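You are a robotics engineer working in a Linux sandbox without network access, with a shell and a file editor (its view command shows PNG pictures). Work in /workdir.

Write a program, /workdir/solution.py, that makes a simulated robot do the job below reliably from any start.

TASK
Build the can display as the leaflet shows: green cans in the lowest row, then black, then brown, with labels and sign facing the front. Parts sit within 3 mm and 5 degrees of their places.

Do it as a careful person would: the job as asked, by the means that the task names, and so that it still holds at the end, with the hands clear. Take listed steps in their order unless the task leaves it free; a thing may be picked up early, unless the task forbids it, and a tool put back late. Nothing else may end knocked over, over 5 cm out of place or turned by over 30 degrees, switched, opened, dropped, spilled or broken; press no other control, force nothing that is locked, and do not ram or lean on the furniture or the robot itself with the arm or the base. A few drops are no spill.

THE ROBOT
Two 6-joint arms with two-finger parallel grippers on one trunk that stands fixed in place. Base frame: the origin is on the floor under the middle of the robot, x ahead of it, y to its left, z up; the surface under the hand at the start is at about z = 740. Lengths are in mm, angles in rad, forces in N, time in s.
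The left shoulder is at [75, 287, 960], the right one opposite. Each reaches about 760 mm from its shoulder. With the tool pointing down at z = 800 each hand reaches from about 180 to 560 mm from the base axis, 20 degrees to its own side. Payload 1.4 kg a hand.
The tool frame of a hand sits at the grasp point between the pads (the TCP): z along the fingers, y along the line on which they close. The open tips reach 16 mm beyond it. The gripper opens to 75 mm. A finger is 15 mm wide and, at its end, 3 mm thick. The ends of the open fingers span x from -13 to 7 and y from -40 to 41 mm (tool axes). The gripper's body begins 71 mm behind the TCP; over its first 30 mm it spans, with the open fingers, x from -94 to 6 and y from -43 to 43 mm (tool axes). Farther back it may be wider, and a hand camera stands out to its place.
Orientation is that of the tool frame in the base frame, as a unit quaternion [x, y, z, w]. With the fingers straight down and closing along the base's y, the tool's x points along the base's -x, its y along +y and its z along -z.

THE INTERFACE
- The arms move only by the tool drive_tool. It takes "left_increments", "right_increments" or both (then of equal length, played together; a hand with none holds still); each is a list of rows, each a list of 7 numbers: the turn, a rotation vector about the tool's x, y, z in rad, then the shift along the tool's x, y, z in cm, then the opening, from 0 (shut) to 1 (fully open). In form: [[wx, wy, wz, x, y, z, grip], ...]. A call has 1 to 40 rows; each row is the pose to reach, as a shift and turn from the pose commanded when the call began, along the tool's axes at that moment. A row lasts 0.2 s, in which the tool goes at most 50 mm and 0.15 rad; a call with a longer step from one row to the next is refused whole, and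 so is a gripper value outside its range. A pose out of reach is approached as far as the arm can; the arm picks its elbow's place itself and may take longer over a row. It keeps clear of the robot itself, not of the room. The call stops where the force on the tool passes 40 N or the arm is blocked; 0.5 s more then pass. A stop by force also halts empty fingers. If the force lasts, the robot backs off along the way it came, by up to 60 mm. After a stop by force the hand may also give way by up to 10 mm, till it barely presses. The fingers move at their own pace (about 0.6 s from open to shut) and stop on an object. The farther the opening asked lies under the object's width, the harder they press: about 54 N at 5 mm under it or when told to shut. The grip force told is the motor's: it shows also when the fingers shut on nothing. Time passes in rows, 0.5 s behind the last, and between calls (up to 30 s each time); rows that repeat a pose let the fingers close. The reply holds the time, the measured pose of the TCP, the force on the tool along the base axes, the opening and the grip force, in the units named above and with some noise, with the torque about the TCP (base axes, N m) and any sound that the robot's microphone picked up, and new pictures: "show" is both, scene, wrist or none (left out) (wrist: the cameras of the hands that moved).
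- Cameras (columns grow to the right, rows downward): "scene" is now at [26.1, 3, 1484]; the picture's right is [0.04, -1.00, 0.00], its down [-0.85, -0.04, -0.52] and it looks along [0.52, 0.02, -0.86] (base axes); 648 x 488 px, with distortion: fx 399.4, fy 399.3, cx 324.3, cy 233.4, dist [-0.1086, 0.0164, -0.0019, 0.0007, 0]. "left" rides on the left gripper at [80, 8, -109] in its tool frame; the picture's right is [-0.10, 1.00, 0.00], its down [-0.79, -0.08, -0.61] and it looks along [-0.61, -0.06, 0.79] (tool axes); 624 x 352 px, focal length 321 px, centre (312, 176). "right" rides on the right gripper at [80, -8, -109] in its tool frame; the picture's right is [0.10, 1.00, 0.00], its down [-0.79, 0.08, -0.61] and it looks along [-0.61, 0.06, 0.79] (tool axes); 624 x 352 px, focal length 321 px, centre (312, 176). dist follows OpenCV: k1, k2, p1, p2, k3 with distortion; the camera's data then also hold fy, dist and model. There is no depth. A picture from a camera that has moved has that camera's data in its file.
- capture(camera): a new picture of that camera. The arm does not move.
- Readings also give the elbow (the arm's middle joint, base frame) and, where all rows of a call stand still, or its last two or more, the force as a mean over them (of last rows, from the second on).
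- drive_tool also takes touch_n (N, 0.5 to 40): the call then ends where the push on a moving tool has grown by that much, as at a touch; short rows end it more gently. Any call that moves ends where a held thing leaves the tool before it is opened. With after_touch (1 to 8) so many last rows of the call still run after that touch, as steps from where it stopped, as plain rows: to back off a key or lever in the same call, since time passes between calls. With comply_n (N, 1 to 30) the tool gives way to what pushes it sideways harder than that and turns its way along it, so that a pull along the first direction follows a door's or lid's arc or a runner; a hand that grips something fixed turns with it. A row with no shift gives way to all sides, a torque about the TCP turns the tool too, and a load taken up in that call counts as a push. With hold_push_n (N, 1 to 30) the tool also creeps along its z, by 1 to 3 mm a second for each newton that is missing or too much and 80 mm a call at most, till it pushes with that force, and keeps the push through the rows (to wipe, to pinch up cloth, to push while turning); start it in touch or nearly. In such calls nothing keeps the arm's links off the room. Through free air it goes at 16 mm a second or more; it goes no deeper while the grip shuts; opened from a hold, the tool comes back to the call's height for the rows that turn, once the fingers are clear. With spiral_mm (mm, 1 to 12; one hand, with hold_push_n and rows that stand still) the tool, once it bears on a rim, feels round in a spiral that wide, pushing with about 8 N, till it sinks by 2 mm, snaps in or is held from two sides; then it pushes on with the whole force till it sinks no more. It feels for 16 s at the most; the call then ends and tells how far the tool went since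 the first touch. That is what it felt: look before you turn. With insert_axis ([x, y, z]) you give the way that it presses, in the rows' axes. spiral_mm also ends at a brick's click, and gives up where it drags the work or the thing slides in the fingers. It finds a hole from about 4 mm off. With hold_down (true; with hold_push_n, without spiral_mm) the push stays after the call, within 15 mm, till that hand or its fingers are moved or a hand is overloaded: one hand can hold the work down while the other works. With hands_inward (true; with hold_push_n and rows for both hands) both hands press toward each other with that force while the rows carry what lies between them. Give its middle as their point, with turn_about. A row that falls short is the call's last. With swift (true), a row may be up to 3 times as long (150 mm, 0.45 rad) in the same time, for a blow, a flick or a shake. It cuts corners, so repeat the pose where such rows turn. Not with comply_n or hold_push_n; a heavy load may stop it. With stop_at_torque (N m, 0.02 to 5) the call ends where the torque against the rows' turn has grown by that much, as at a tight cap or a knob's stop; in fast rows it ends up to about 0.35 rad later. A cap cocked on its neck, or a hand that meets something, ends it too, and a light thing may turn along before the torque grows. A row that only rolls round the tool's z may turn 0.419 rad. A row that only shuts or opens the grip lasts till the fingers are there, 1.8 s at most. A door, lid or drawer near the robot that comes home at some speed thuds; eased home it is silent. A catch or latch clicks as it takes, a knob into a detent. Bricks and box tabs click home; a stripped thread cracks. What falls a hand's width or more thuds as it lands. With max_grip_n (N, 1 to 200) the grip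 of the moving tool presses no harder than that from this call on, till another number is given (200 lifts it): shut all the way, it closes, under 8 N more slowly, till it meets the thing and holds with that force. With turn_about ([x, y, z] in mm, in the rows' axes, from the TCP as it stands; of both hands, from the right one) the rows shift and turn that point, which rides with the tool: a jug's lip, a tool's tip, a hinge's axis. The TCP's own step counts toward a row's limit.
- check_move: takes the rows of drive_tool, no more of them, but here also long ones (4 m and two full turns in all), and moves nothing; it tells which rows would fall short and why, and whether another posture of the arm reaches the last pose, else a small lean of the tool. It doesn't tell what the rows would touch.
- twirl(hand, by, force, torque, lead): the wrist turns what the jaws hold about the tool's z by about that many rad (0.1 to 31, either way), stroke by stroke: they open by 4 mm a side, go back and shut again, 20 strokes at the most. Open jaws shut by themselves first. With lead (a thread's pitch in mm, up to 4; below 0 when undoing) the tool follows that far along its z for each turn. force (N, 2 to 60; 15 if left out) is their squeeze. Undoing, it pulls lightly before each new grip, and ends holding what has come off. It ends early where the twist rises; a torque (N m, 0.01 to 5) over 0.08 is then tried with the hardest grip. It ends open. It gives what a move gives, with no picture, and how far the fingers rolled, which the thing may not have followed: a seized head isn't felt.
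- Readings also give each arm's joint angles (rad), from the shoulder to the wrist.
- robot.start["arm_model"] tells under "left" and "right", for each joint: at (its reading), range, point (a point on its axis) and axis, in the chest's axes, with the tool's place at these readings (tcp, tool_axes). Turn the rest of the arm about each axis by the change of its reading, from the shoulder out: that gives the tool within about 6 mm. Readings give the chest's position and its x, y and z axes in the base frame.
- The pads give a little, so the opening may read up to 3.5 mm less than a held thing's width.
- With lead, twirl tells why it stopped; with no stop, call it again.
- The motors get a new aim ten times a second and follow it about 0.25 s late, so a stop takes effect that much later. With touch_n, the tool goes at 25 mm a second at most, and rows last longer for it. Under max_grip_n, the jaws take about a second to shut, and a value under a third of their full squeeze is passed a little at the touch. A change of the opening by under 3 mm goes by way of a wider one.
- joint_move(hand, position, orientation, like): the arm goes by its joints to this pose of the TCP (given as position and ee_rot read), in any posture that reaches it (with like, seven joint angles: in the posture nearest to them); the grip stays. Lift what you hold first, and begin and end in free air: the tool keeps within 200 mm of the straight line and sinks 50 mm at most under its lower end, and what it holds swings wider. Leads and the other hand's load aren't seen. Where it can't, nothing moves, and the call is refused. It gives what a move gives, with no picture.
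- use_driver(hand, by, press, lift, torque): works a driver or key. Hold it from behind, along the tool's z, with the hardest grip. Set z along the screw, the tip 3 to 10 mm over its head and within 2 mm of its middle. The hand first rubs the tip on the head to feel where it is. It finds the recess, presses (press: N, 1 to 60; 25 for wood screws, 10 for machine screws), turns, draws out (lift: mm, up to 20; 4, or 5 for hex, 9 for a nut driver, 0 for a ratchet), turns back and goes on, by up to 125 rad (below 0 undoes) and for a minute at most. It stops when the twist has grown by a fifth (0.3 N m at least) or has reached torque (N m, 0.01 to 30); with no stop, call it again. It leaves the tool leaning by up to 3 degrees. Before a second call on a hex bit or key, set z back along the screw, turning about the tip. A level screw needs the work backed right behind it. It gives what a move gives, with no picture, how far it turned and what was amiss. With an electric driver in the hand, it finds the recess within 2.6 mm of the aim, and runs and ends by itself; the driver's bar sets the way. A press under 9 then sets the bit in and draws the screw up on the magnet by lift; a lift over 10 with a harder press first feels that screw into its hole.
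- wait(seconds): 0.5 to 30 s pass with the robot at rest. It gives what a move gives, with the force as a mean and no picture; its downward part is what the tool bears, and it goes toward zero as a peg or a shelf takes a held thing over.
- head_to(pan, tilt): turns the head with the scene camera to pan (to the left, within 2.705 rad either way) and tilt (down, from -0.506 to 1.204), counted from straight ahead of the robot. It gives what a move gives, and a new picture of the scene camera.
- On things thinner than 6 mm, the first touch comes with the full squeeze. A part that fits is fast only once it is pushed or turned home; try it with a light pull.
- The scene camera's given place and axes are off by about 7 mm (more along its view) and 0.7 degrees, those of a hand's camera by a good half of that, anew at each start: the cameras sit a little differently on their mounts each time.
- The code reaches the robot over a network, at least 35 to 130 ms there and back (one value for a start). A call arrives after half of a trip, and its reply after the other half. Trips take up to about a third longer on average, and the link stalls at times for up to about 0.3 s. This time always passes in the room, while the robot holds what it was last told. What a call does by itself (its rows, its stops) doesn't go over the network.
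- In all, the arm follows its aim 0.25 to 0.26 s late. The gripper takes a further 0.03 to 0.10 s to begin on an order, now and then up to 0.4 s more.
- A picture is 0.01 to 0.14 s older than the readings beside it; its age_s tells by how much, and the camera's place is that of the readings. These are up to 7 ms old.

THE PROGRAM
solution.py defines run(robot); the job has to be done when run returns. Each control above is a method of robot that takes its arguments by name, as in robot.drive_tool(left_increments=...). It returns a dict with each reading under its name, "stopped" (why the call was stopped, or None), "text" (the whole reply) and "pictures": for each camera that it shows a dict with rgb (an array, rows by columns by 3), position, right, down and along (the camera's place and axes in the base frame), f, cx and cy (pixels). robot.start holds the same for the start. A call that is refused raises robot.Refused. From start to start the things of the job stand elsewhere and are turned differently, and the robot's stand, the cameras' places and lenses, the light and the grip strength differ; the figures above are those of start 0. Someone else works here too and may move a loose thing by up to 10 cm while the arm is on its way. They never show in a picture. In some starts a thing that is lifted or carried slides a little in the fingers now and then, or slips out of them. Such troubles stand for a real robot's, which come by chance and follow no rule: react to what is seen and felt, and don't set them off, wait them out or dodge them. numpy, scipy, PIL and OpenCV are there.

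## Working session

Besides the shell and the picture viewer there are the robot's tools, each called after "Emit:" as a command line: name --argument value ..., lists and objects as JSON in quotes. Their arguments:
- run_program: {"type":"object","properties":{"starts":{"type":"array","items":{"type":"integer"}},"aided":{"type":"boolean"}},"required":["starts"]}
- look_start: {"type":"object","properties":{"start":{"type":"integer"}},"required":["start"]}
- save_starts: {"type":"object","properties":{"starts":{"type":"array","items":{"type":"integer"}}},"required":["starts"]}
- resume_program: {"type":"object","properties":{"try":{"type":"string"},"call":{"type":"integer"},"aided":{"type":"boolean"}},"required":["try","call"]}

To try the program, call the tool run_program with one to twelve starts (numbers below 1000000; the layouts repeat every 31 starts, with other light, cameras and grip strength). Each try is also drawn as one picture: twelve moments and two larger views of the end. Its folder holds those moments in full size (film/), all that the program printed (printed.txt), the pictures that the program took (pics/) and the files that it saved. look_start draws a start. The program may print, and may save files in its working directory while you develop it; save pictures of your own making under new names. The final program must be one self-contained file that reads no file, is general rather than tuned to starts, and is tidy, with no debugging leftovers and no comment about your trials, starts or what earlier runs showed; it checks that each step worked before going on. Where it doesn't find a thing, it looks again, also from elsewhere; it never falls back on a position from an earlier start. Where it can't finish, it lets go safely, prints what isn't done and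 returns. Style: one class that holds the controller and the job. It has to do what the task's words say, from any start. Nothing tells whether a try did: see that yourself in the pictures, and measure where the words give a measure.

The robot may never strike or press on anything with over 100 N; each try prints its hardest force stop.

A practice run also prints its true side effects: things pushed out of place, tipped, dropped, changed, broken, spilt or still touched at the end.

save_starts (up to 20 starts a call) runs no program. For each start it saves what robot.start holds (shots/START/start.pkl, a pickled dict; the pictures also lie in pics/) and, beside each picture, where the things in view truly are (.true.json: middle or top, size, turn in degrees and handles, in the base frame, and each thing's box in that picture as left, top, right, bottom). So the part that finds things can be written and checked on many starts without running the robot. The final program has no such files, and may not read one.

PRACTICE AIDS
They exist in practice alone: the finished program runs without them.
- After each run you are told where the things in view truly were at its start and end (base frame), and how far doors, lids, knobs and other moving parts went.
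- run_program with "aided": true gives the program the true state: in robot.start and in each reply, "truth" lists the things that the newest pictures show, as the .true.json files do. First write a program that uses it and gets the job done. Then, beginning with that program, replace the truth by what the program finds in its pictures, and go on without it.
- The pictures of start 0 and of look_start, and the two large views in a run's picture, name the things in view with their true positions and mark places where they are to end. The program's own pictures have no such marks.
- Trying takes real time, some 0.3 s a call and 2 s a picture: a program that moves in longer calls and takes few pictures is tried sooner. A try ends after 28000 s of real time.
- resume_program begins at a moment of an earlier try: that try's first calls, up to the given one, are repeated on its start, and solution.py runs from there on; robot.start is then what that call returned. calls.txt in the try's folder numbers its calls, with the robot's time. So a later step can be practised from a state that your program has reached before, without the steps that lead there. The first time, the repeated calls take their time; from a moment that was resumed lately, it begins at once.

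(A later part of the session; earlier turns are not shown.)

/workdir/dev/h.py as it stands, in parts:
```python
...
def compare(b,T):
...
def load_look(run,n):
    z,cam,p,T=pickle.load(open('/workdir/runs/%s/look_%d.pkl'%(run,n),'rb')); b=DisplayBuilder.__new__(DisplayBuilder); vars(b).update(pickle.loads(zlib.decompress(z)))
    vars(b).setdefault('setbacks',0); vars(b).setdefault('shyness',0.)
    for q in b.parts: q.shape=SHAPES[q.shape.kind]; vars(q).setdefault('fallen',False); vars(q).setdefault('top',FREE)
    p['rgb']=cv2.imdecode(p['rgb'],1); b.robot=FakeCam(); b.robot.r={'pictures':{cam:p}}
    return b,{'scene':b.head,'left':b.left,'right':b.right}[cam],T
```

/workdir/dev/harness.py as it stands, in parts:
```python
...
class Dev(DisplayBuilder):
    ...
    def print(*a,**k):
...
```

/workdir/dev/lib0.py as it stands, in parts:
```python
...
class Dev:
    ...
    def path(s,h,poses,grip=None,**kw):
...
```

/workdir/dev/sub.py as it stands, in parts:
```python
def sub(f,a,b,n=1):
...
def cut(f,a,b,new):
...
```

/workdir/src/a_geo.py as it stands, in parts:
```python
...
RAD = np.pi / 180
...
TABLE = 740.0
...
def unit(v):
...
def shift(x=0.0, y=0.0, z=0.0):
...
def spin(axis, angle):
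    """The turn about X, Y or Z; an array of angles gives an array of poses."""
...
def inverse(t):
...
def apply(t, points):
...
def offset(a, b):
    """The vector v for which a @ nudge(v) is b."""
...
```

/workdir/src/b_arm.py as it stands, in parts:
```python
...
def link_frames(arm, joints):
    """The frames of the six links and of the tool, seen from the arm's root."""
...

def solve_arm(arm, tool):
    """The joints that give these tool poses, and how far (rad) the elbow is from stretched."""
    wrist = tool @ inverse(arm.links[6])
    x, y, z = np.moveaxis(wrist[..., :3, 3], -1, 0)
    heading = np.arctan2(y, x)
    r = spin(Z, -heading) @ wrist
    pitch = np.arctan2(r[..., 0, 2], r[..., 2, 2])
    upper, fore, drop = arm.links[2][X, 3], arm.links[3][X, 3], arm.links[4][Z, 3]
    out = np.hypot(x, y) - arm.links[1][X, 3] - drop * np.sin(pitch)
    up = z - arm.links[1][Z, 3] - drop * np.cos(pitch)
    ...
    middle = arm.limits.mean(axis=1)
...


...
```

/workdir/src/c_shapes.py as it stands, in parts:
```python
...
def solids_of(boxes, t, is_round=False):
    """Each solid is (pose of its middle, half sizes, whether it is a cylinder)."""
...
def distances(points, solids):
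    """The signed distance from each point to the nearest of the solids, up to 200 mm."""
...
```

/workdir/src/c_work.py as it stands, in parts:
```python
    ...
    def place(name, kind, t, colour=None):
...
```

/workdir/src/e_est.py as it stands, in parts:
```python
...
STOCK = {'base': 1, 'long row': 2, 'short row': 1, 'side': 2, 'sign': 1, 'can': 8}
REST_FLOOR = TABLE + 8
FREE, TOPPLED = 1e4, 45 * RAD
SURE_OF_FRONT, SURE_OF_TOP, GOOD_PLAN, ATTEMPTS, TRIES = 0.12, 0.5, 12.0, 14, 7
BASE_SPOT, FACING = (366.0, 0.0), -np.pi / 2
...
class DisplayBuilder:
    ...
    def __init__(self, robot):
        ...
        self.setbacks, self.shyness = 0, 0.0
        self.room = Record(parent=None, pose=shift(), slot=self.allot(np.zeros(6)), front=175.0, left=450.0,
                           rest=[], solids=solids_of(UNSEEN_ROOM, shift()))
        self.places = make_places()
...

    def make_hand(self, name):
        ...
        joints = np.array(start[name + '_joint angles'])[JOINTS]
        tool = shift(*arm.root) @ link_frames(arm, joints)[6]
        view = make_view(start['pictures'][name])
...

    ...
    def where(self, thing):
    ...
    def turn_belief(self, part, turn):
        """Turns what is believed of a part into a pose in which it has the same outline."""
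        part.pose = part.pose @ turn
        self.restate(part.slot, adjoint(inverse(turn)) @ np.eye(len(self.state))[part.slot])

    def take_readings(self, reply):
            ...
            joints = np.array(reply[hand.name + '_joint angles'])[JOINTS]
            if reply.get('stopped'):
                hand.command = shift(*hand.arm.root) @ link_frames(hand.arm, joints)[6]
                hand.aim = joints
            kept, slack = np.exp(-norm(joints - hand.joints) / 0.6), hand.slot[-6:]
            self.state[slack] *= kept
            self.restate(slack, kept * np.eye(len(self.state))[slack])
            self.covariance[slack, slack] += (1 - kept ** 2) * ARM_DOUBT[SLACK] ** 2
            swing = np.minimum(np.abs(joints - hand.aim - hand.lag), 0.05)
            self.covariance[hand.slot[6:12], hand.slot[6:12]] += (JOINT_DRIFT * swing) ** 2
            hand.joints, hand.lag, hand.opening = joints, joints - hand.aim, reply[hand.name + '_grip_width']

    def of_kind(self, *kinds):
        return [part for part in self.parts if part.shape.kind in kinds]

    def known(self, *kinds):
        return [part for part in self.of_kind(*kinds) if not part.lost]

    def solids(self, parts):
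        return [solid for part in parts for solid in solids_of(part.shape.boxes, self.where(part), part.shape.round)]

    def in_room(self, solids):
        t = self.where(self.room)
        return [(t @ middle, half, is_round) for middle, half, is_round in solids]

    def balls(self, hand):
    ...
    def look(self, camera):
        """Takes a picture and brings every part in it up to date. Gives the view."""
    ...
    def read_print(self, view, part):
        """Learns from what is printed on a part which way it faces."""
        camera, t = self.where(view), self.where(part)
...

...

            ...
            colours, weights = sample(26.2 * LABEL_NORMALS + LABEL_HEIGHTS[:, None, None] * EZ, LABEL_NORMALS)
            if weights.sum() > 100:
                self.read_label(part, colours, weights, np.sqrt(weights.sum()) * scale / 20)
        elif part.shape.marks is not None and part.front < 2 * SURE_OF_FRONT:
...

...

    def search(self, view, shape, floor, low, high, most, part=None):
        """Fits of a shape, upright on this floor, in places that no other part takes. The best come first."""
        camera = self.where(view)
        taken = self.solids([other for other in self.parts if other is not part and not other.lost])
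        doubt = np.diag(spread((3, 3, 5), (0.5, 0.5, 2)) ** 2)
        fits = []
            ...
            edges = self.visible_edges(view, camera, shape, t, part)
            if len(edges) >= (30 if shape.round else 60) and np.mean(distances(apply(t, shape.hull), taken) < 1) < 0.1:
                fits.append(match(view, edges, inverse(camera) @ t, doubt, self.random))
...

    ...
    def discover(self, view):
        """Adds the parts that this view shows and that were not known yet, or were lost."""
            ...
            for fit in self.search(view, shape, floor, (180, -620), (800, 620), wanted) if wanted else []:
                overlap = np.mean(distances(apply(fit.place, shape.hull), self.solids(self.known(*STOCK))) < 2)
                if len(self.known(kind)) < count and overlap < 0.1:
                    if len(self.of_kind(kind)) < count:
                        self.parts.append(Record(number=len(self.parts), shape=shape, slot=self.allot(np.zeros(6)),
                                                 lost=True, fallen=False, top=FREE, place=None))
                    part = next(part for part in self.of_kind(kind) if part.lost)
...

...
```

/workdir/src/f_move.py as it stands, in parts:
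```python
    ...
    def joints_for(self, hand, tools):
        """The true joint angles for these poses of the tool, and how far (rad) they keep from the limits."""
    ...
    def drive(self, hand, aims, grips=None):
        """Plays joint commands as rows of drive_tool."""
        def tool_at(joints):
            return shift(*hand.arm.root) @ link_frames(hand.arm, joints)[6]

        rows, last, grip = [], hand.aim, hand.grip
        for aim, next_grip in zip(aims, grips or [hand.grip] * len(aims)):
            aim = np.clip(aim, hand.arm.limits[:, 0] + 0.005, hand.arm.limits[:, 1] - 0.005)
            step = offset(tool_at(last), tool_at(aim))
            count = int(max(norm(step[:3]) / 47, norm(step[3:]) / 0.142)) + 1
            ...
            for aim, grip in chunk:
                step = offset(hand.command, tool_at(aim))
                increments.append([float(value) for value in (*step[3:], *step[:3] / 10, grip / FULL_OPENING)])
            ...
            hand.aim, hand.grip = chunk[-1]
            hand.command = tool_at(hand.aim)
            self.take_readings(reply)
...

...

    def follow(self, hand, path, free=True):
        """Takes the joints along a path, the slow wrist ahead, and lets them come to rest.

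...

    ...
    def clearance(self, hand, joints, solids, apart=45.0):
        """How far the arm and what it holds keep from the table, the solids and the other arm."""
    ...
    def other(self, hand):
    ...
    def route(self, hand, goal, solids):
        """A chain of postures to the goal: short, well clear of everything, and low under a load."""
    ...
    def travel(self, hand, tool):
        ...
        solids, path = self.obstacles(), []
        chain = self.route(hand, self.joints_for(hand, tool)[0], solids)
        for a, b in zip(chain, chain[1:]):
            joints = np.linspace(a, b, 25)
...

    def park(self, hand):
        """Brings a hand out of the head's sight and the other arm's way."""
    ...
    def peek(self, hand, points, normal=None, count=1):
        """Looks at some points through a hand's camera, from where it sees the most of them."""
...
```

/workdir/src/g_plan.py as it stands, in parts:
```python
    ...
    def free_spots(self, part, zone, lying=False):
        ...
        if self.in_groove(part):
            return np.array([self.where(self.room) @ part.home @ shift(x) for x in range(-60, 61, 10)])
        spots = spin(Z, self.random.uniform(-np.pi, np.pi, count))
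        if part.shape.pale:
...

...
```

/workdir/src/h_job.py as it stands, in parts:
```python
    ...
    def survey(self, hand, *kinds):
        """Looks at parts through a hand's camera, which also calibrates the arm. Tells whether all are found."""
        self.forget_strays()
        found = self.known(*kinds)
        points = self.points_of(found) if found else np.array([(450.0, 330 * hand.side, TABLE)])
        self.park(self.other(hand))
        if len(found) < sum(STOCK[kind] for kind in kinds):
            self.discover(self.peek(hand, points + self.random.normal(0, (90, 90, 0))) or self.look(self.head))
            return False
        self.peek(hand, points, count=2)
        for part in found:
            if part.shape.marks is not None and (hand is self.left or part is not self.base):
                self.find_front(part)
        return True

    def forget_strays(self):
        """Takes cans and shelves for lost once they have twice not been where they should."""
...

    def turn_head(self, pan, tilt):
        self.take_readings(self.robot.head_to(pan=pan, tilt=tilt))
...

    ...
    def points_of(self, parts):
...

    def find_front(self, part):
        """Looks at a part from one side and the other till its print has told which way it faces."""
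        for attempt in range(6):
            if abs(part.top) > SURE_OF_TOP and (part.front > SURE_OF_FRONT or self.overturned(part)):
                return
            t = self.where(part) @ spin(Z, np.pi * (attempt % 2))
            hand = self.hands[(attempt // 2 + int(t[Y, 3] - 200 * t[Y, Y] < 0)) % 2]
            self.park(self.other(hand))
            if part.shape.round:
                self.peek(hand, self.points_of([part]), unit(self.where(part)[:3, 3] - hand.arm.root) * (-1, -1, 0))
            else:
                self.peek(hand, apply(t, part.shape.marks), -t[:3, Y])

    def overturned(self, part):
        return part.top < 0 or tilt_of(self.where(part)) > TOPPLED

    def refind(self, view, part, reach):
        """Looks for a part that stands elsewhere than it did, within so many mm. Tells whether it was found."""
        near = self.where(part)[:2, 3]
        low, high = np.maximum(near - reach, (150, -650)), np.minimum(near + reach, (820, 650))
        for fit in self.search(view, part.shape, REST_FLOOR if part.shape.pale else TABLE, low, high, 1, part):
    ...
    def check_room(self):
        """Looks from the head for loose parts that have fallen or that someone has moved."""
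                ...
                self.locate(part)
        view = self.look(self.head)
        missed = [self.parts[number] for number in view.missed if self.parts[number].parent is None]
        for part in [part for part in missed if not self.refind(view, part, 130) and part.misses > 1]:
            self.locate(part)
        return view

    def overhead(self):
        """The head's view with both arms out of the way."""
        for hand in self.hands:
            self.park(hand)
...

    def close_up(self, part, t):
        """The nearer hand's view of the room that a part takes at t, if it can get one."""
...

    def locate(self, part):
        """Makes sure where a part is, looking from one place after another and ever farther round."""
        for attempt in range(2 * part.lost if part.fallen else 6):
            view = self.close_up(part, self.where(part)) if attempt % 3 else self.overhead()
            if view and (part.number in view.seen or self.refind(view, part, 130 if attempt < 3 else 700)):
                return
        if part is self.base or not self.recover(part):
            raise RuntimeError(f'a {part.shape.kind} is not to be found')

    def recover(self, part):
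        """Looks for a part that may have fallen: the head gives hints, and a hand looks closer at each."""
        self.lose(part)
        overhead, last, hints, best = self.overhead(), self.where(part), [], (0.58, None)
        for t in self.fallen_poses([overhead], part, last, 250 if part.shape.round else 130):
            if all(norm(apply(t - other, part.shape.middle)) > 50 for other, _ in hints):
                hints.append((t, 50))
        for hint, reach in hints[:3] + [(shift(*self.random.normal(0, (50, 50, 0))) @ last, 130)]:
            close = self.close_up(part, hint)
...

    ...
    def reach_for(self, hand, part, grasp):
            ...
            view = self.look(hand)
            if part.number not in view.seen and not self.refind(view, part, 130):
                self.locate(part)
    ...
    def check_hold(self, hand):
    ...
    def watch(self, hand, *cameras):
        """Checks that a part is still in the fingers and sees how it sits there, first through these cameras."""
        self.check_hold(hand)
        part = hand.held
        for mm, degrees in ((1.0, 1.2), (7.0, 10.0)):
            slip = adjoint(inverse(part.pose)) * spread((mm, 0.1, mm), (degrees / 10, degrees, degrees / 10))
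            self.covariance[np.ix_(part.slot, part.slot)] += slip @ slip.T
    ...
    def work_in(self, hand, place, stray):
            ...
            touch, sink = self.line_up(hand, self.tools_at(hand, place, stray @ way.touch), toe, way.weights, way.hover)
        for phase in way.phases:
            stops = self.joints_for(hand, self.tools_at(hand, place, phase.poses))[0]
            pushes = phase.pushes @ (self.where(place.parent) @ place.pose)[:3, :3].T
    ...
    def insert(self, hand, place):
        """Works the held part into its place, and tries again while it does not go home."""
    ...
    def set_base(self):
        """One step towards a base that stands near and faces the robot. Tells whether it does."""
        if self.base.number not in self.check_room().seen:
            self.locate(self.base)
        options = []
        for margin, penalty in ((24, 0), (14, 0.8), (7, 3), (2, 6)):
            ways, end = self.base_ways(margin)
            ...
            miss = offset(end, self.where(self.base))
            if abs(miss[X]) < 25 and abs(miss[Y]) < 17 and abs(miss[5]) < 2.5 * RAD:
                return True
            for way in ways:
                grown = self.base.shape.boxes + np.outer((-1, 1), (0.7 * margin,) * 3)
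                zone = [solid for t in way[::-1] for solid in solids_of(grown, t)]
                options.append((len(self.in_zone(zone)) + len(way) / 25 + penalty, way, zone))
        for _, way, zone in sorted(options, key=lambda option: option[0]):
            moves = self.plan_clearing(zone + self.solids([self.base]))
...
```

```bash
cd /workdir; cat dev/sub.py; python - <<'E'
exec(open('dev/sub.py').read())
e='src/e_est.py'; f='src/f_move.py'; g='src/g_plan.py'; h='src/h_job.py'
sub(e,"""            if reply.get('stopped'):
                hand.command = shift(*hand.arm.root) @ link_frames(hand.arm, joints)[6]
                hand.aim = joints
""","")
sub(e,"""        part.pose = part.pose @ turn
""","""        part.pose, part.home = part.pose @ turn, part.home @ turn
""")
sub(e,"lost=True, fallen=False, top=FREE, place=None))","home=shift(), lost=True, fallen=False, top=FREE, place=None))")
sub(e,"front=175.0, left=450.0,\n                           rest=[]","front=175.0, left=450.0,\n                           misses=0, rest=[]")
sub(e,"""            if weights.sum() > 100:
""","""            if weights.sum() > 100 and (part.parent is None or part.place or part.parent is view.parent):
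""")
sub(e,'''        """Learns from what is printed on a part which way it faces."""''','''        """Learns from what is printed on a part which way it faces. A held can is read by its own hand alone."""''')
sub(e,'''    def search(self, view''','''    def clashes(self, shape, t, part=None):
        """Whether a shape at t would run through another part."""
        others, own = [other for other in self.known(*STOCK) if other is not part], solids_of(shape.boxes, t, shape.round)
        gaps = distances(apply(t, shape.hull), self.solids(others))
        deepest = min([gaps.min()] + [distances(apply(self.where(other), other.shape.hull), own).min() for other in others])
        return np.mean(gaps < 1.5) >= 0.1 or deepest < -5

    def search(self, view''')
sub(e,"""        taken = self.solids([other for other in self.parts if other is not part and not other.lost])
""","")
sub(e,"np.mean(distances(apply(t, shape.hull), taken) < 1) < 0.1:","not self.clashes(shape, t, part):")
sub(e,"""                overlap = np.mean(distances(apply(fit.place, shape.hull), self.solids(self.known(*STOCK))) < 2)
                if len(self.known(kind)) < count and overlap < 0.1:""","""                if len(self.known(kind)) < count and not self.clashes(shape, fit.place):""")

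cut(f,"""            if reply.get('stopped'):
                raise""","    def follow(",'''            if reply.get('stopped'):
                for each in self.hands:
                    self.regain_command(each, reply)
                raise RuntimeError(f"the {hand.name} arm stopped: {reply['stopped']}")
            if 'out of reach' in reply['text']:
                self.shyness += 6
                self.regain_command(hand, reply)
                raise RuntimeError(f'the {hand.name} arm fell short')

    def regain_command(self, hand, reply):
        """After a call that ended early the commanded pose is unknown, so a known one is set by joint_move."""
        for away in (0, 10, 25):
            tool = shift(away, 0, away) @ told_tool(hand.arm, hand.joints)
            with suppress(self.robot.Refused):
                moved = self.robot.joint_move(hand=hand.name, position=tool[:3, 3].tolist(),
                                              orientation=Rotation.from_matrix(tool[:3, :3]).as_quat().tolist(),
                                              like=list(reply[hand.name + '_joint angles']))
                hand.aim, hand.command = solve_arm(hand.arm, shift(*-hand.arm.root) @ tool)[0], tool
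                self.take_readings(moved)
                if not moved.get('stopped'):
                    return
        hand.aim, hand.command = hand.joints, told_tool(hand.arm, hand.joints)

''')
sub(f,'''        def tool_at(joints):
            return shift(*hand.arm.root) @ link_frames(hand.arm, joints)[6]

''','')
sub(f,"offset(tool_at(last), tool_at(aim))","offset(told_tool(hand.arm, last), told_tool(hand.arm, aim))")
sub(f,"offset(hand.command, tool_at(aim))","offset(hand.command, told_tool(hand.arm, aim))")
sub(f,"hand.command = tool_at(hand.aim)","hand.command = told_tool(hand.arm, hand.aim)")
sub(e,"tool = shift(*arm.root) @ link_frames(arm, joints)[6]","tool = told_tool(arm, joints)")
sub('src/b_arm.py','''def solve_arm(''','''def told_tool(arm, joints):
    """The pose of the tool that the robot reckons with for these joints."""
    return shift(*arm.root) @ link_frames(arm, joints)[6]


def solve_arm(''')
sub(f,"""        chain = self.route(hand, self.joints_for(hand, tool)[0], solids)
""","""        goal, leeway = self.joints_for(hand, tool)
        if leeway < -0.25 or (hand.held is not None and self.clearance(hand, goal[None], solids)[0] < -12):
            raise RuntimeError(f'the {hand.name} arm cannot go there')
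        chain = self.route(hand, goal, solids)
""")
sub(g,"""            return np.array([self.where(self.room) @ part.home @ shift(x) for x in range(-60, 61, 10)])
""","""            middle = apply(inverse(part.home), self.room.rest[0][0][:3, 3]) - part.shape.middle
            return np.array([self.where(self.room) @ part.home @ shift(middle[X] + x) for x in range(-70, 71, 10)])
""")

cut(h,"        self.forget_strays()\n        found","    def turn_head(",'''        found = self.known(*kinds)
        points = self.points_of(found) if found else np.array([(450.0, 330 * hand.side, TABLE)])
        self.park(self.other(hand))
        if len(found) < sum(STOCK[kind] for kind in kinds):
            self.discover(self.peek(hand, points + self.random.normal(0, (90, 90, 0))) or self.look(self.head))
            return False
        self.peek(hand, points, count=2)
        for part in found:
            part.lost = part.misses > 1 and not part.shape.pale and part is not self.base
        return not any(part.lost for part in found)

''')
cut(h,"    def find_front(","    def overturned(",'''    def find_front(self, part):
        """Looks at a part from one side and the other till its print has told which way it faces. Tells whether it has."""
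        for attempt in range(6):
            if self.knows_front(part):
                break
            t = self.where(part) @ spin(Z, np.pi * (attempt % 2))
            hand = self.hands[(attempt // 2 + int(t[Y, 3] - 200 * t[Y, Y] < 0)) % 2]
            self.park(self.other(hand))
            if part.shape.round:
                self.peek(hand, self.points_of([part]), unit(self.where(part)[:3, 3] - hand.arm.root) * (-1, -1, 0))
            else:
                self.peek(hand, apply(t, part.shape.marks), -t[:3, Y])
            if part.misses > 1:
                self.locate(part)
        return self.knows_front(part)

    def knows_front(self, part):
        return abs(part.top) > SURE_OF_TOP and (part.front > SURE_OF_FRONT or self.overturned(part))

''')
cut(h,"        view = self.look(self.head)\n        missed","    def overhead(",'''        view = self.look(self.head)
        if any(self.parts[number].parent is None for number in view.missed):
            view = self.overhead()
        for part in self.parts:
            if part.parent is None and part.misses > 1:
                self.locate(part)
        return view

''')
cut(h,"    def locate(","    def recover(",'''    def locate(self, part):
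        """Makes sure where a part is. The head gives a hint, a hand looks closer, and both look ever farther round."""
        last, lost = part.pose, part.lost
        for attempt in range(lost if part.fallen else 3):
            overhead, far = self.overhead(), attempt + self.setbacks // 2 > 1
            hinted = part.number in overhead.seen or self.refind(overhead, part, 700 if far else 130)
            astray = self.random.normal(0, (150, 100, 0)) * (far and not hinted)
            close = self.close_up(part, shift(*astray) @ self.where(part))
            if (close and part.number in close.seen) or (hinted and not (close and part.number in close.missed)):
                return
            part.pose, part.lost = last, lost
            if close and self.refind(close, part, 700 if far else 130):
                return
        if part is self.base or not self.recover(part):
            raise RuntimeError(f'a {part.shape.kind} is not to be found')

''')
sub(h,"""        for phase in way.phases:
            stops""","""        if place.parent.misses > 2:
            return False
        for phase in way.phases:
            stops""")
sub(h,"""                self.check_hold(hand)
        raise RuntimeError(f'the {place.name} did not go in')""","""                self.check_hold(hand)
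            if place.parent.misses > 2:
                break
        raise RuntimeError(f'the {place.name} did not go in')""")
sub(h,"""            self.locate(self.base)
        options = []
""","""            self.locate(self.base)
        sure, options = self.find_front(self.base), []
""")
sub(h,"""< 2.5 * RAD:
                return True
""","""< 2.5 * RAD:
                if sure:
                    self.base.front = FREE
                else:
                    self.turn_belief(self.base, spin(Z, np.pi))
                return sure
""")
sub(h,'''        """One step towards a base that stands near and faces the robot. Tells whether it does."""''','''        """One step towards a base that stands near and faces the robot. Tells whether it does.

        A base whose front cannot be made out there is turned on, so that both its long edges come into view.
        """''')
sub(h,"""        self.check_room()
        parts = [""","""        if place is self.places[0] and not self.set_base():
            return False
        self.check_room()
        parts = [""")
E
grep -n "def distances" -A22 src/a_geo.py; grep -n "def solids_of" -A10 src/a_geo.py; cat dev/mk.sh; cat dev/fk.sh
```

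```text
def sub(f,a,b,n=1):
    f='/workdir/src/'+f if '/' not in f else f
    s=open(f).read(); assert s.count(a)>=1,(f,a); assert n==0 or s.count(a)==n,(f,a,s.count(a)); open(f,'w').write(s.replace(a,b))
def cut(f,a,b,new):
    f='/workdir/src/'+f if '/' not in f else f
    s=open(f).read(); i=s.index(a); j=s.index(b,i+1) if b else len(s); open(f,'w').write(s[:i]+new+s[j:])
#!/bin/bash
# usage: mk.sh 'python code defining main(b) [and SNAP]'
cd /workdir; { cat src/*.py dev/harness.py; echo "$1"; } > solution.py; python3 -m py_compile solution.py
#!/bin/bash
cd /workdir; export OMP_NUM_THREADS=1 OPENBLAS_NUM_THREADS=1
python3 dev/fake.py ${1:-14} $(seq 0 2 30) > /tmp/f0.txt 2>&1 & python3 dev/fake.py ${1:-14} $(seq 1 2 30) > /tmp/f1.txt 2>&1; wait
sort -n /tmp/f0.txt /tmp/f1.txt > /tmp/f.txt
```

```bash
cd /workdir; python - <<'E'
exec(open('dev/sub.py').read())
h='src/h_job.py'
cut(h,"    def locate(","    def recover(",'''    def locate(self, part):
        """Makes sure where a part is. The head gives a hint, a hand looks closer, and both look ever farther round."""
        last, lost = part.pose, part.lost
        for attempt in range(lost if part.fallen else 3):
            overhead, reach = self.overhead(), FAR if attempt + self.setbacks // 2 > 1 else NEAR
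            hinted = part.number in overhead.seen or (attempt != 1 and self.refind(overhead, part, reach))
            astray = self.random.normal(0, (150, 100, 0)) * (reach == FAR and not hinted)
            close = self.close_up(part, shift(*astray) @ self.where(part))
            if part.number in close.seen if close else hinted:
                return
            part.pose, part.lost = last, lost
            if close and self.refind(close, part, reach):
                return
        if part is self.base or not self.recover(part):
            raise RuntimeError(f'a {part.shape.kind} is not to be found')

''')
sub(h,"not self.refind(view, part, 130):","not self.refind(view, part, NEAR):")
sub(h,"250 if part.shape.round else 130)","2 * NEAR if part.shape.round else NEAR)")
sub(h,"@ last, 130)]","@ last, NEAR)]")
sub('src/e_est.py',"FREE, TOPPLED = 1e4, 45 * RAD\n","FREE, TOPPLED, NEAR, FAR = 1e4, 45 * RAD, 130, 700\n")
E
grep -n "def distances" -A18 src/*.py; cat dev/fake.py | head -70
```

```text
src/c_shapes.py:178:def distances(points, solids):
src/c_shapes.py-179-    """The signed distance from each point to the nearest of the solids, up to 200 mm."""
src/c_shapes.py-180-    cloud = points.reshape(-1, 3)
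src/c_shapes.py-181-    nearest = np.full(len(cloud), 200.0)
src/c_shapes.py-182-    for t, half, is_round in solids:
src/c_shapes.py-183-        local = np.abs((cloud - t[:3, 3]) @ t[:3, :3])
src/c_shapes.py-184-        beyond = local - half
src/c_shapes.py-185-        if is_round:
src/c_shapes.py-186-            beyond[:, X], beyond[:, Y] = np.hypot(local[:, X], local[:, Y]) - half[X], -1e3
src/c_shapes.py-187-        worst = np.maximum(np.maximum(beyond[:, X], beyond[:, Y]), beyond[:, Z])
src/c_shapes.py-188-        near = np.flatnonzero(worst < nearest)
src/c_shapes.py-189-        exact = norm(np.maximum(beyond[near], 0)) + np.minimum(worst[near], 0)
src/c_shapes.py-190-        nearest[near] = np.minimum(nearest[near], exact)
src/c_shapes.py-191-    return nearest.reshape(points.shape[:-1])
src/c_shapes.py-192-
src/c_shapes.py-193-
src/c_shapes.py-194-def behind_solids(eye, points, solids, grow):
src/c_shapes.py-195-    """Whether the solids, grown by so much, hide each point from the eye."""
src/c_shapes.py-196-    hidden = np.zeros(len(points), bool)
exec(open('/workdir/dev/h.py').read())
import traceback
ALL=pickle.load(open('dev/layouts.pkl','rb')); ROOMS=pickle.load(open('dev/rooms.pkl','rb')); COL={'corn':'green','hot':'black','sweet pepper':'brown'}
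def nm(p): return '%s%d'%(p.shape.kind[:2],p.number)
class Fk(DisplayBuilder):
    def __init__(s,n):
        R=Record(Refused=KeyError,start=pickle.load(open('shots/%d/start.pkl'%n,'rb'))); super().__init__(R); s.log=[]; s.rows=0; s.looks=0; s.target=None
        s.covariance*=0.001
        for k,t,name in truth_parts(ALL[n]):
            sh=SHAPES[k]; p=Record(number=len(s.parts),shape=sh,parent=None,pose=t,lost=False,fallen=False,top=FREE,slot=s.allot(np.zeros(6)),place=None,front=1.0,tones=[],label=np.zeros(360),share=1,hits=5,misses=0,col=([v for a,v in COL.items() if a in name]+[None])[0]); s.parts.append(p)
        s.base,=s.of_kind('base'); [setattr(pl,'parent',s.base) for pl in s.places]; global find_room; find_room=lambda v,c:ROOMS[n]
        s.map_room(Record(parent=None,pose=shift(),slot=s.head.slot))
        for h in s.hands:
            tool = shift(240, 360 * h.side, 1080) @ spin(Z, 0.3 * h.side) @ spin(Y, -0.6) @ DOWN; h.joints=h.aim=s.joints_for(h,tool)[0]
    def colour_of(s,p): return p.col
    def look(s,c): s.looks+=1; return Record(seen=[p.number for p in s.parts],missed=[],odd=[])
    def aims_for(s,h,path,wrench=None): return path
    def follow(s,h,path,free=True,**k): s.drive(h,np.array(path))
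    def drive(s,h,aims,grips=None,**k):
        s.rows+=len(aims)+3; h.joints=h.aim=np.clip(aims[-1],*h.arm.limits.T)
        if grips: h.grip=grips[-1]; h.opening=h.grip if h.grip>0 else s.target
    def reach_for(s,h,p,g):
        s.target=GRASPS[p.shape.kind].widths[g]; s.log.append('%s:%s/%.0f'%(h.name[0].upper(),nm(p),180-tilt_of(GRASPS[p.shape.kind].tools[g])/RAD)); super().reach_for(h,p,g)
    def shunt(s,p,spot): s.log.append('[shunt(%.0f,%.0f)>(%.0f,%.0f)'%(*s.where(p)[:2,3],*spot[:2,3])); super().shunt(p,spot); s.log[-1]+=']'
    def drag(s,h,g,way): s.log.append('drag(%.0f,%.0f,%.0f)'%(*way[-1][:2,3],yaw_of(way[-1])/RAD)); super().drag(h,g,way)
    def work_in(s,h,pl,stray): s.glide(h,[s.where(pl.parent)@pl.pose@t@inverse(h.held.pose) for ph in WAYS_IN[pl.kind].phases for t in ph.poses]); return True
    def line_up(s,*a): pass
    def enter_slot(s,*a): pass
    def take_post(s,*a): pass
    def miss(s,p,pl):
        m=super().miss(p,pl); return (0,0,0) if m[0]<8 else m
    def plan(s,p,goals,for_good):
        r=super().plan(p,goals,for_good); s.cost=r[0]; return r
    def pick(s,h,p,g,*a): super().pick(h,p,g,*a); s.log[-1]+='$%.0f'%s.plan_cost
    def plan(s,p,goals,for_good):
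        r=super().plan(p,goals,for_good); p.cost=r[0]; return r
    @property
    def plan_cost(s): return [h.held for h in s.hands if h.held is not None][0].cost
def print_(*a): B.log.append('!'+' '.join(map(str,a[1:]))+'!')
def top(b,k=.45):
    im=np.full((int(700*k),int(1300*k),3),255,np.uint8)
    def P(p): return np.round(np.c_[650-p[:,1],850-p[:,0]]*k).astype(np.int32)
    def sol(S,c):
        for t,h,r in S:
            if r: cv2.circle(im,tuple(P(t[None,:3,3])[0].tolist()),int(h[0]*k),c,1)
            else: cv2.polylines(im,[P(apply(t,[(h[0]*a,h[1]*c_,0) for a,c_ in((1,1),(1,-1),(-1,-1),(-1,1))]))],True,c,1)
    sol(b.in_room(b.room.solids+b.room.rest),(150,150,150)); cv2.polylines(im,[P(np.array([(b.room.front,-700),(b.room.front,b.room.left),(900,b.room.left)]))],False,(200,150,100),1)
    for p in b.parts: sol(b.solids([p]),{'can':(0,150,0),'base':(0,0,255)}.get(p.shape.kind,(200,0,0)))
    return im
if __name__=='__main__':
  upto=int(sys.argv[1]); ims=[]; _p=print
  for n in (map(int,sys.argv[2:]) if len(sys.argv)>2 else range(31)):
    B=b=Fk(n); t0=time.time(); print=print_; i0=top(b)
    try:
        b.persist(b.set_base)
        for pl in b.places[:upto]: b.log.append('|'); b.persist(b.fill,pl)
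        r='OK'
    except Exception as e: r='FAIL '+(str(e) if isinstance(e,TimeoutError) else traceback.format_exc())
    print=_p; L=[x for i,x in enumerate(b.log) if i==0 or x!=b.log[i-1]]
    print(n,r,'%.0fs cpu, %d s, %d looks:'%(time.time()-t0,b.rows*.2,b.looks),*L,flush=True); im=top(b); cv2.putText(im,str(n),(5,20),0,.7,(0,0,0),2); ims.append(im)
  montage(ims,3 if len(ims)<13 else 4,'dev/a%s.png'%(sys.argv[2] if len(sys.argv)>2 else ''))
```

```bash
cd /workdir; sed -i 's/fallen=False,top=FREE,slot/home=shift(),fallen=False,top=FREE,slot/' dev/fake.py; sed -i "s/vars(q).setdefault('top',FREE)/vars(q).setdefault('top',FREE); vars(q).setdefault('home',shift())/" dev/h.py; cat > /tmp/t.py <<'E'
import sys,glob,re; sys.path.insert(0,'dev')
from h import *
for d in sorted(glob.glob('runs/041_*')):
    run=d[5:]; n=min(int(re.findall(r'look_(\d+)',f)[0]) for f in glob.glob(d+'/look_*.pkl'))
    b,c,T=load_look(run,n); b.discover(b.look(c)); print(run,len(b.parts),compare(b,T),flush=True)
E
export OMP_NUM_THREADS=1 OPENBLAS_NUM_THREADS=1; (timeout 300 python dev/fake.py 14 18 12 2 > /tmp/f0.txt 2>&1 &) ; python /tmp/t.py; sleep 45; cat /tmp/f0.txt
```

```text
041_start100 15 ba0(-4,-8,-0) lo1(-3,-8,0) lo2(-4,-8,-0) sh3(-3,-9,-0) si4(-4,-9,-0) si5(-4,-9,-0) si6(-5,-9,-0) ca7(-6,-10,0) ca8(-4,-10,0) ca9(-5,-11,0) ca10(-4,-10,0) ca11(-3,-11,0) ca12(-4,-10,0) ca13(-4,-10,0) ca14(-6,-10,0)
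041_start102 15 ba0(-3,0,-0) lo1(-4,-1,0) lo2(-3,0,0) sh3(-3,-1,0) si4(-2,-0,-0) si5(-3,-1,-1) si6(-2,-1,-0) ca7(-3,-2,0) ca8(-2,-2,0) ca9(1,-3,0) ca10(-1,-3,0) ca11(-3,-1,0) ca12(-1,-2,0) ca13(-0,-2,0) ca14(-1,-2,0)
041_start103 14 ba0(-5,3,0) lo1(-6,3,0) lo2(-6,4,-0) sh3(-6,4,0) si4(-4,3,0) si5(-5,3,-0) si6(-5,2,0) ca7(-4,1,0) ca8(-4,1,0) ca9(-4,1,0) ca10(-3,2,0) ca11(-6,3,0) ca12(-4,2,0) ca13(-4,2,0)
041_start105 15 ba0(-2,3,-0) lo1(-2,4,0) lo2(-2,4,-0) sh3(-2,4,0) si4(-1,2,0) si5(-2,2,0) si6(-1,1,0) ca7(-1,3,0) ca8(-1,3,0) ca9(-1,3,0) ca10(-1,2,0) ca11(-1,3,0) ca12(-1,2,0) ca13(-2,4,0) ca14(-5,5,0)
041_start107 15 ba0(-4,-2,0) lo1(-4,-3,0) lo2(-4,-3,0) sh3(-5,-2,-0) si4(-3,-2,0) si5(-3,-3,-0) si6(-4,-3,0) ca7(-2,-4,0) ca8(-2,-3,0) ca9(-1,-4,0) ca10(-3,-3,0) ca11(-3,-3,0) ca12(-3,-4,0) ca13(-1,-3,0) ca14(-1,-3,0)
041_start111 15 ba0(9,-9,-1) lo1(9,-9,-1) lo2(9,-10,-0) sh3(9,-10,0) si4(8,-9,-0) si5(8,-9,-0) si6(9,-9,-0) ca7(8,-9,0) ca8(8,-9,0) ca9(8,-9,0) ca10(8,-10,0) ca11(9,-10,0) ca12(9,-9,0) ca13(9,-10,0) ca14(8,-10,0)
041_start117 15 ba0(-6,3,1) lo1(-9,4,0) lo2(-10,3,1) sh3(-10,5,1) si4(-3,2,1) si5(-3,2,1) si6(-2,1,1) ca7(0,-0,0) ca8(-2,2,0) ca9(-2,-0,0) ca10(0,1,0) ca11(-0,3,0) ca12(0,2,0) ca13(0,5,0) ca14(-4,6,0)
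041_start94 15 ba0(-1,-4,-0) lo1(-3,-5,0) lo2(-3,-3,-0) sh3(-2,-4,0) si4(-1,-4,0) si5(-0,-5,0) si6(-1,-5,0) ca7(-0,-6,0) ca8(2,-5,0) ca9(0,-6,0) ca10(1,-6,0) ca11(-1,-5,0) ca12(-2,-4,0) ca13(1,-6,0) ca14(0,-6,0)
041_start95 14 ba0(-7,1,0) lo1(-9,0,0) lo2(-9,1,-0) sh3(-10,0,0) si4(-6,0,0) si5(-6,0,0) si6(-6,0,0) ca7(-4,-2,0) ca8(-5,-1,0) ca9(-5,-1,0) ca10(-6,1,0) ca11(-4,0,0) ca12(-5,-1,0) ca13(-4,-0,0)
041_start97 15 ba0(11,-12,0) lo1(11,-14,-1) lo2(12,-15,-0) sh3(12,-15,0) si4(12,-13,-1) si5(12,-13,-0) si6(11,-14,-0) ca7(11,-13,0) ca8(11,-12,0) ca9(14,-16,0) ca10(12,-13,0) ca11(12,-13,0) ca12(14,-13,0) ca13(13,-14,0) ca14(14,-15,0)
041_start98 15 ba0(9,-4,-0) lo1(10,-4,-1) lo2(11,-4,-0) sh3(10,-5,-0) si4(8,-4,-1) si5(8,-4,-1) si6(8,-4,-1) ca7(8,-3,0) ca8(7,-4,0) ca9(9,-5,0) ca10(8,-4,0) ca11(10,-4,0) ca12(8,-5,0) ca13(9,-4,0) ca14(6,-5,0)
041_start99 15 ba0(1,-7,-1) lo1(3,-6,-1) lo2(3,-7,-0) sh3(4,-9,-0) si4(-1,-8,-1) si5(-2,-8,-1) si6(-2,-8,-1) ca7(-3,-8,0) ca8(-2,-9,0) ca9(-1,-10,0) ca10(-3,-9,0) ca11(-2,-8,0) ca12(-2,-11,0) ca13(-3,-10,0) ca14(-3,-7,0)
18 OK 28s cpu, 423 s, 112 looks: [shunt(247,347)>(262,397) L:lo3/10$2] [shunt(401,356)>(431,491) L:lo7/30$9] [shunt(543,333)>(492,353) L:sh11/10$2] L:ba0/40 drag(366,87,-90) | L:si1/35$6 | R:si2/35$4 | L:lo3/0$2 | L:lo7/40$7 | L:sh11/10$2 | [shunt(321,-176)>(391,-172) R:si14/0$3] R:si14/40$9 | R:ca12/40$7 | R:ca13/40$8 | R:ca10/40$5 | R:ca9/30$4 | [shunt(224,-364)>(237,-361) R:ca8/0$5] R:ca8/10$9 | R:ca5/20$4 | R:ca6/30$8 | R:ca4/10$9
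12 OK 31s cpu, 422 s, 109 looks: [shunt(370,334)>(376,382) L:lo7/0$2] R:ba0/30 drag(366,57,173) L:ba0/40 drag(366,21,-90) | R:si1/40$5 | R:si2/40$4 | L:lo7/0$2 | L:lo3/0$2 | L:sh11/10$4 | [shunt(356,-236)>(386,-236) R:si14/0$3] R:si14/35$6 | R:ca13/40$8 | R:ca12/40$11 | R:ca10/30$4 | R:ca9/30$5 | [shunt(227,-414)>(236,-414) R:ca8/0$3] R:ca8/10$7 | R:ca6/30$6 | R:ca5/20$6 | R:ca4/10$9
2 OK 18s cpu, 415 s, 103 looks: [shunt(308,307)>(257,328) L:lo3/0$2] [shunt(434,315)>(434,338) L:lo7/0$1] [shunt(595,251)>(592,283) L:sh11/30$12] L:ba0/30 drag(366,0,-90) | R:si1/40$5 | R:si2/40$4 | L:lo7/0$2 | L:lo3/0$2 | L:sh11/30$6 | R:si14/30$5 | R:ca12/40$8 | R:ca13/40$5 | R:ca9/30$4 | R:ca10/30$6 | R:ca8/10$11 | R:ca5/20$3 | R:ca4/10$8 | [shunt(655,-300)>(500,-369) R:ca6/30$3] R:ca6/20$3
```

```bash
cd /workdir; python - <<'E'
import sys; sys.path.insert(0,'dev')
from h import *
b,c,T=load_look('041_start95',17)
print([t for t in T if 'rest' in t['name']])
E
bash dev/mk.sh "LIMIT=70
def main(b): b.build()"; du -sh runs; df -h /workdir | tail -1; rm -rf runs/03[0-8]_*
```

```text
[{'name': 'panel rest', 'centre': [446.0, -228.0, 750.0], 'size': [120.0, 180.0, 20.0], 'yaw': -87.0, 'tilt': 0, 'foot_top_z': [740.0, 760.0]}]
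58G	runs
/dev/vda        252G   60G   22G  74% /
```

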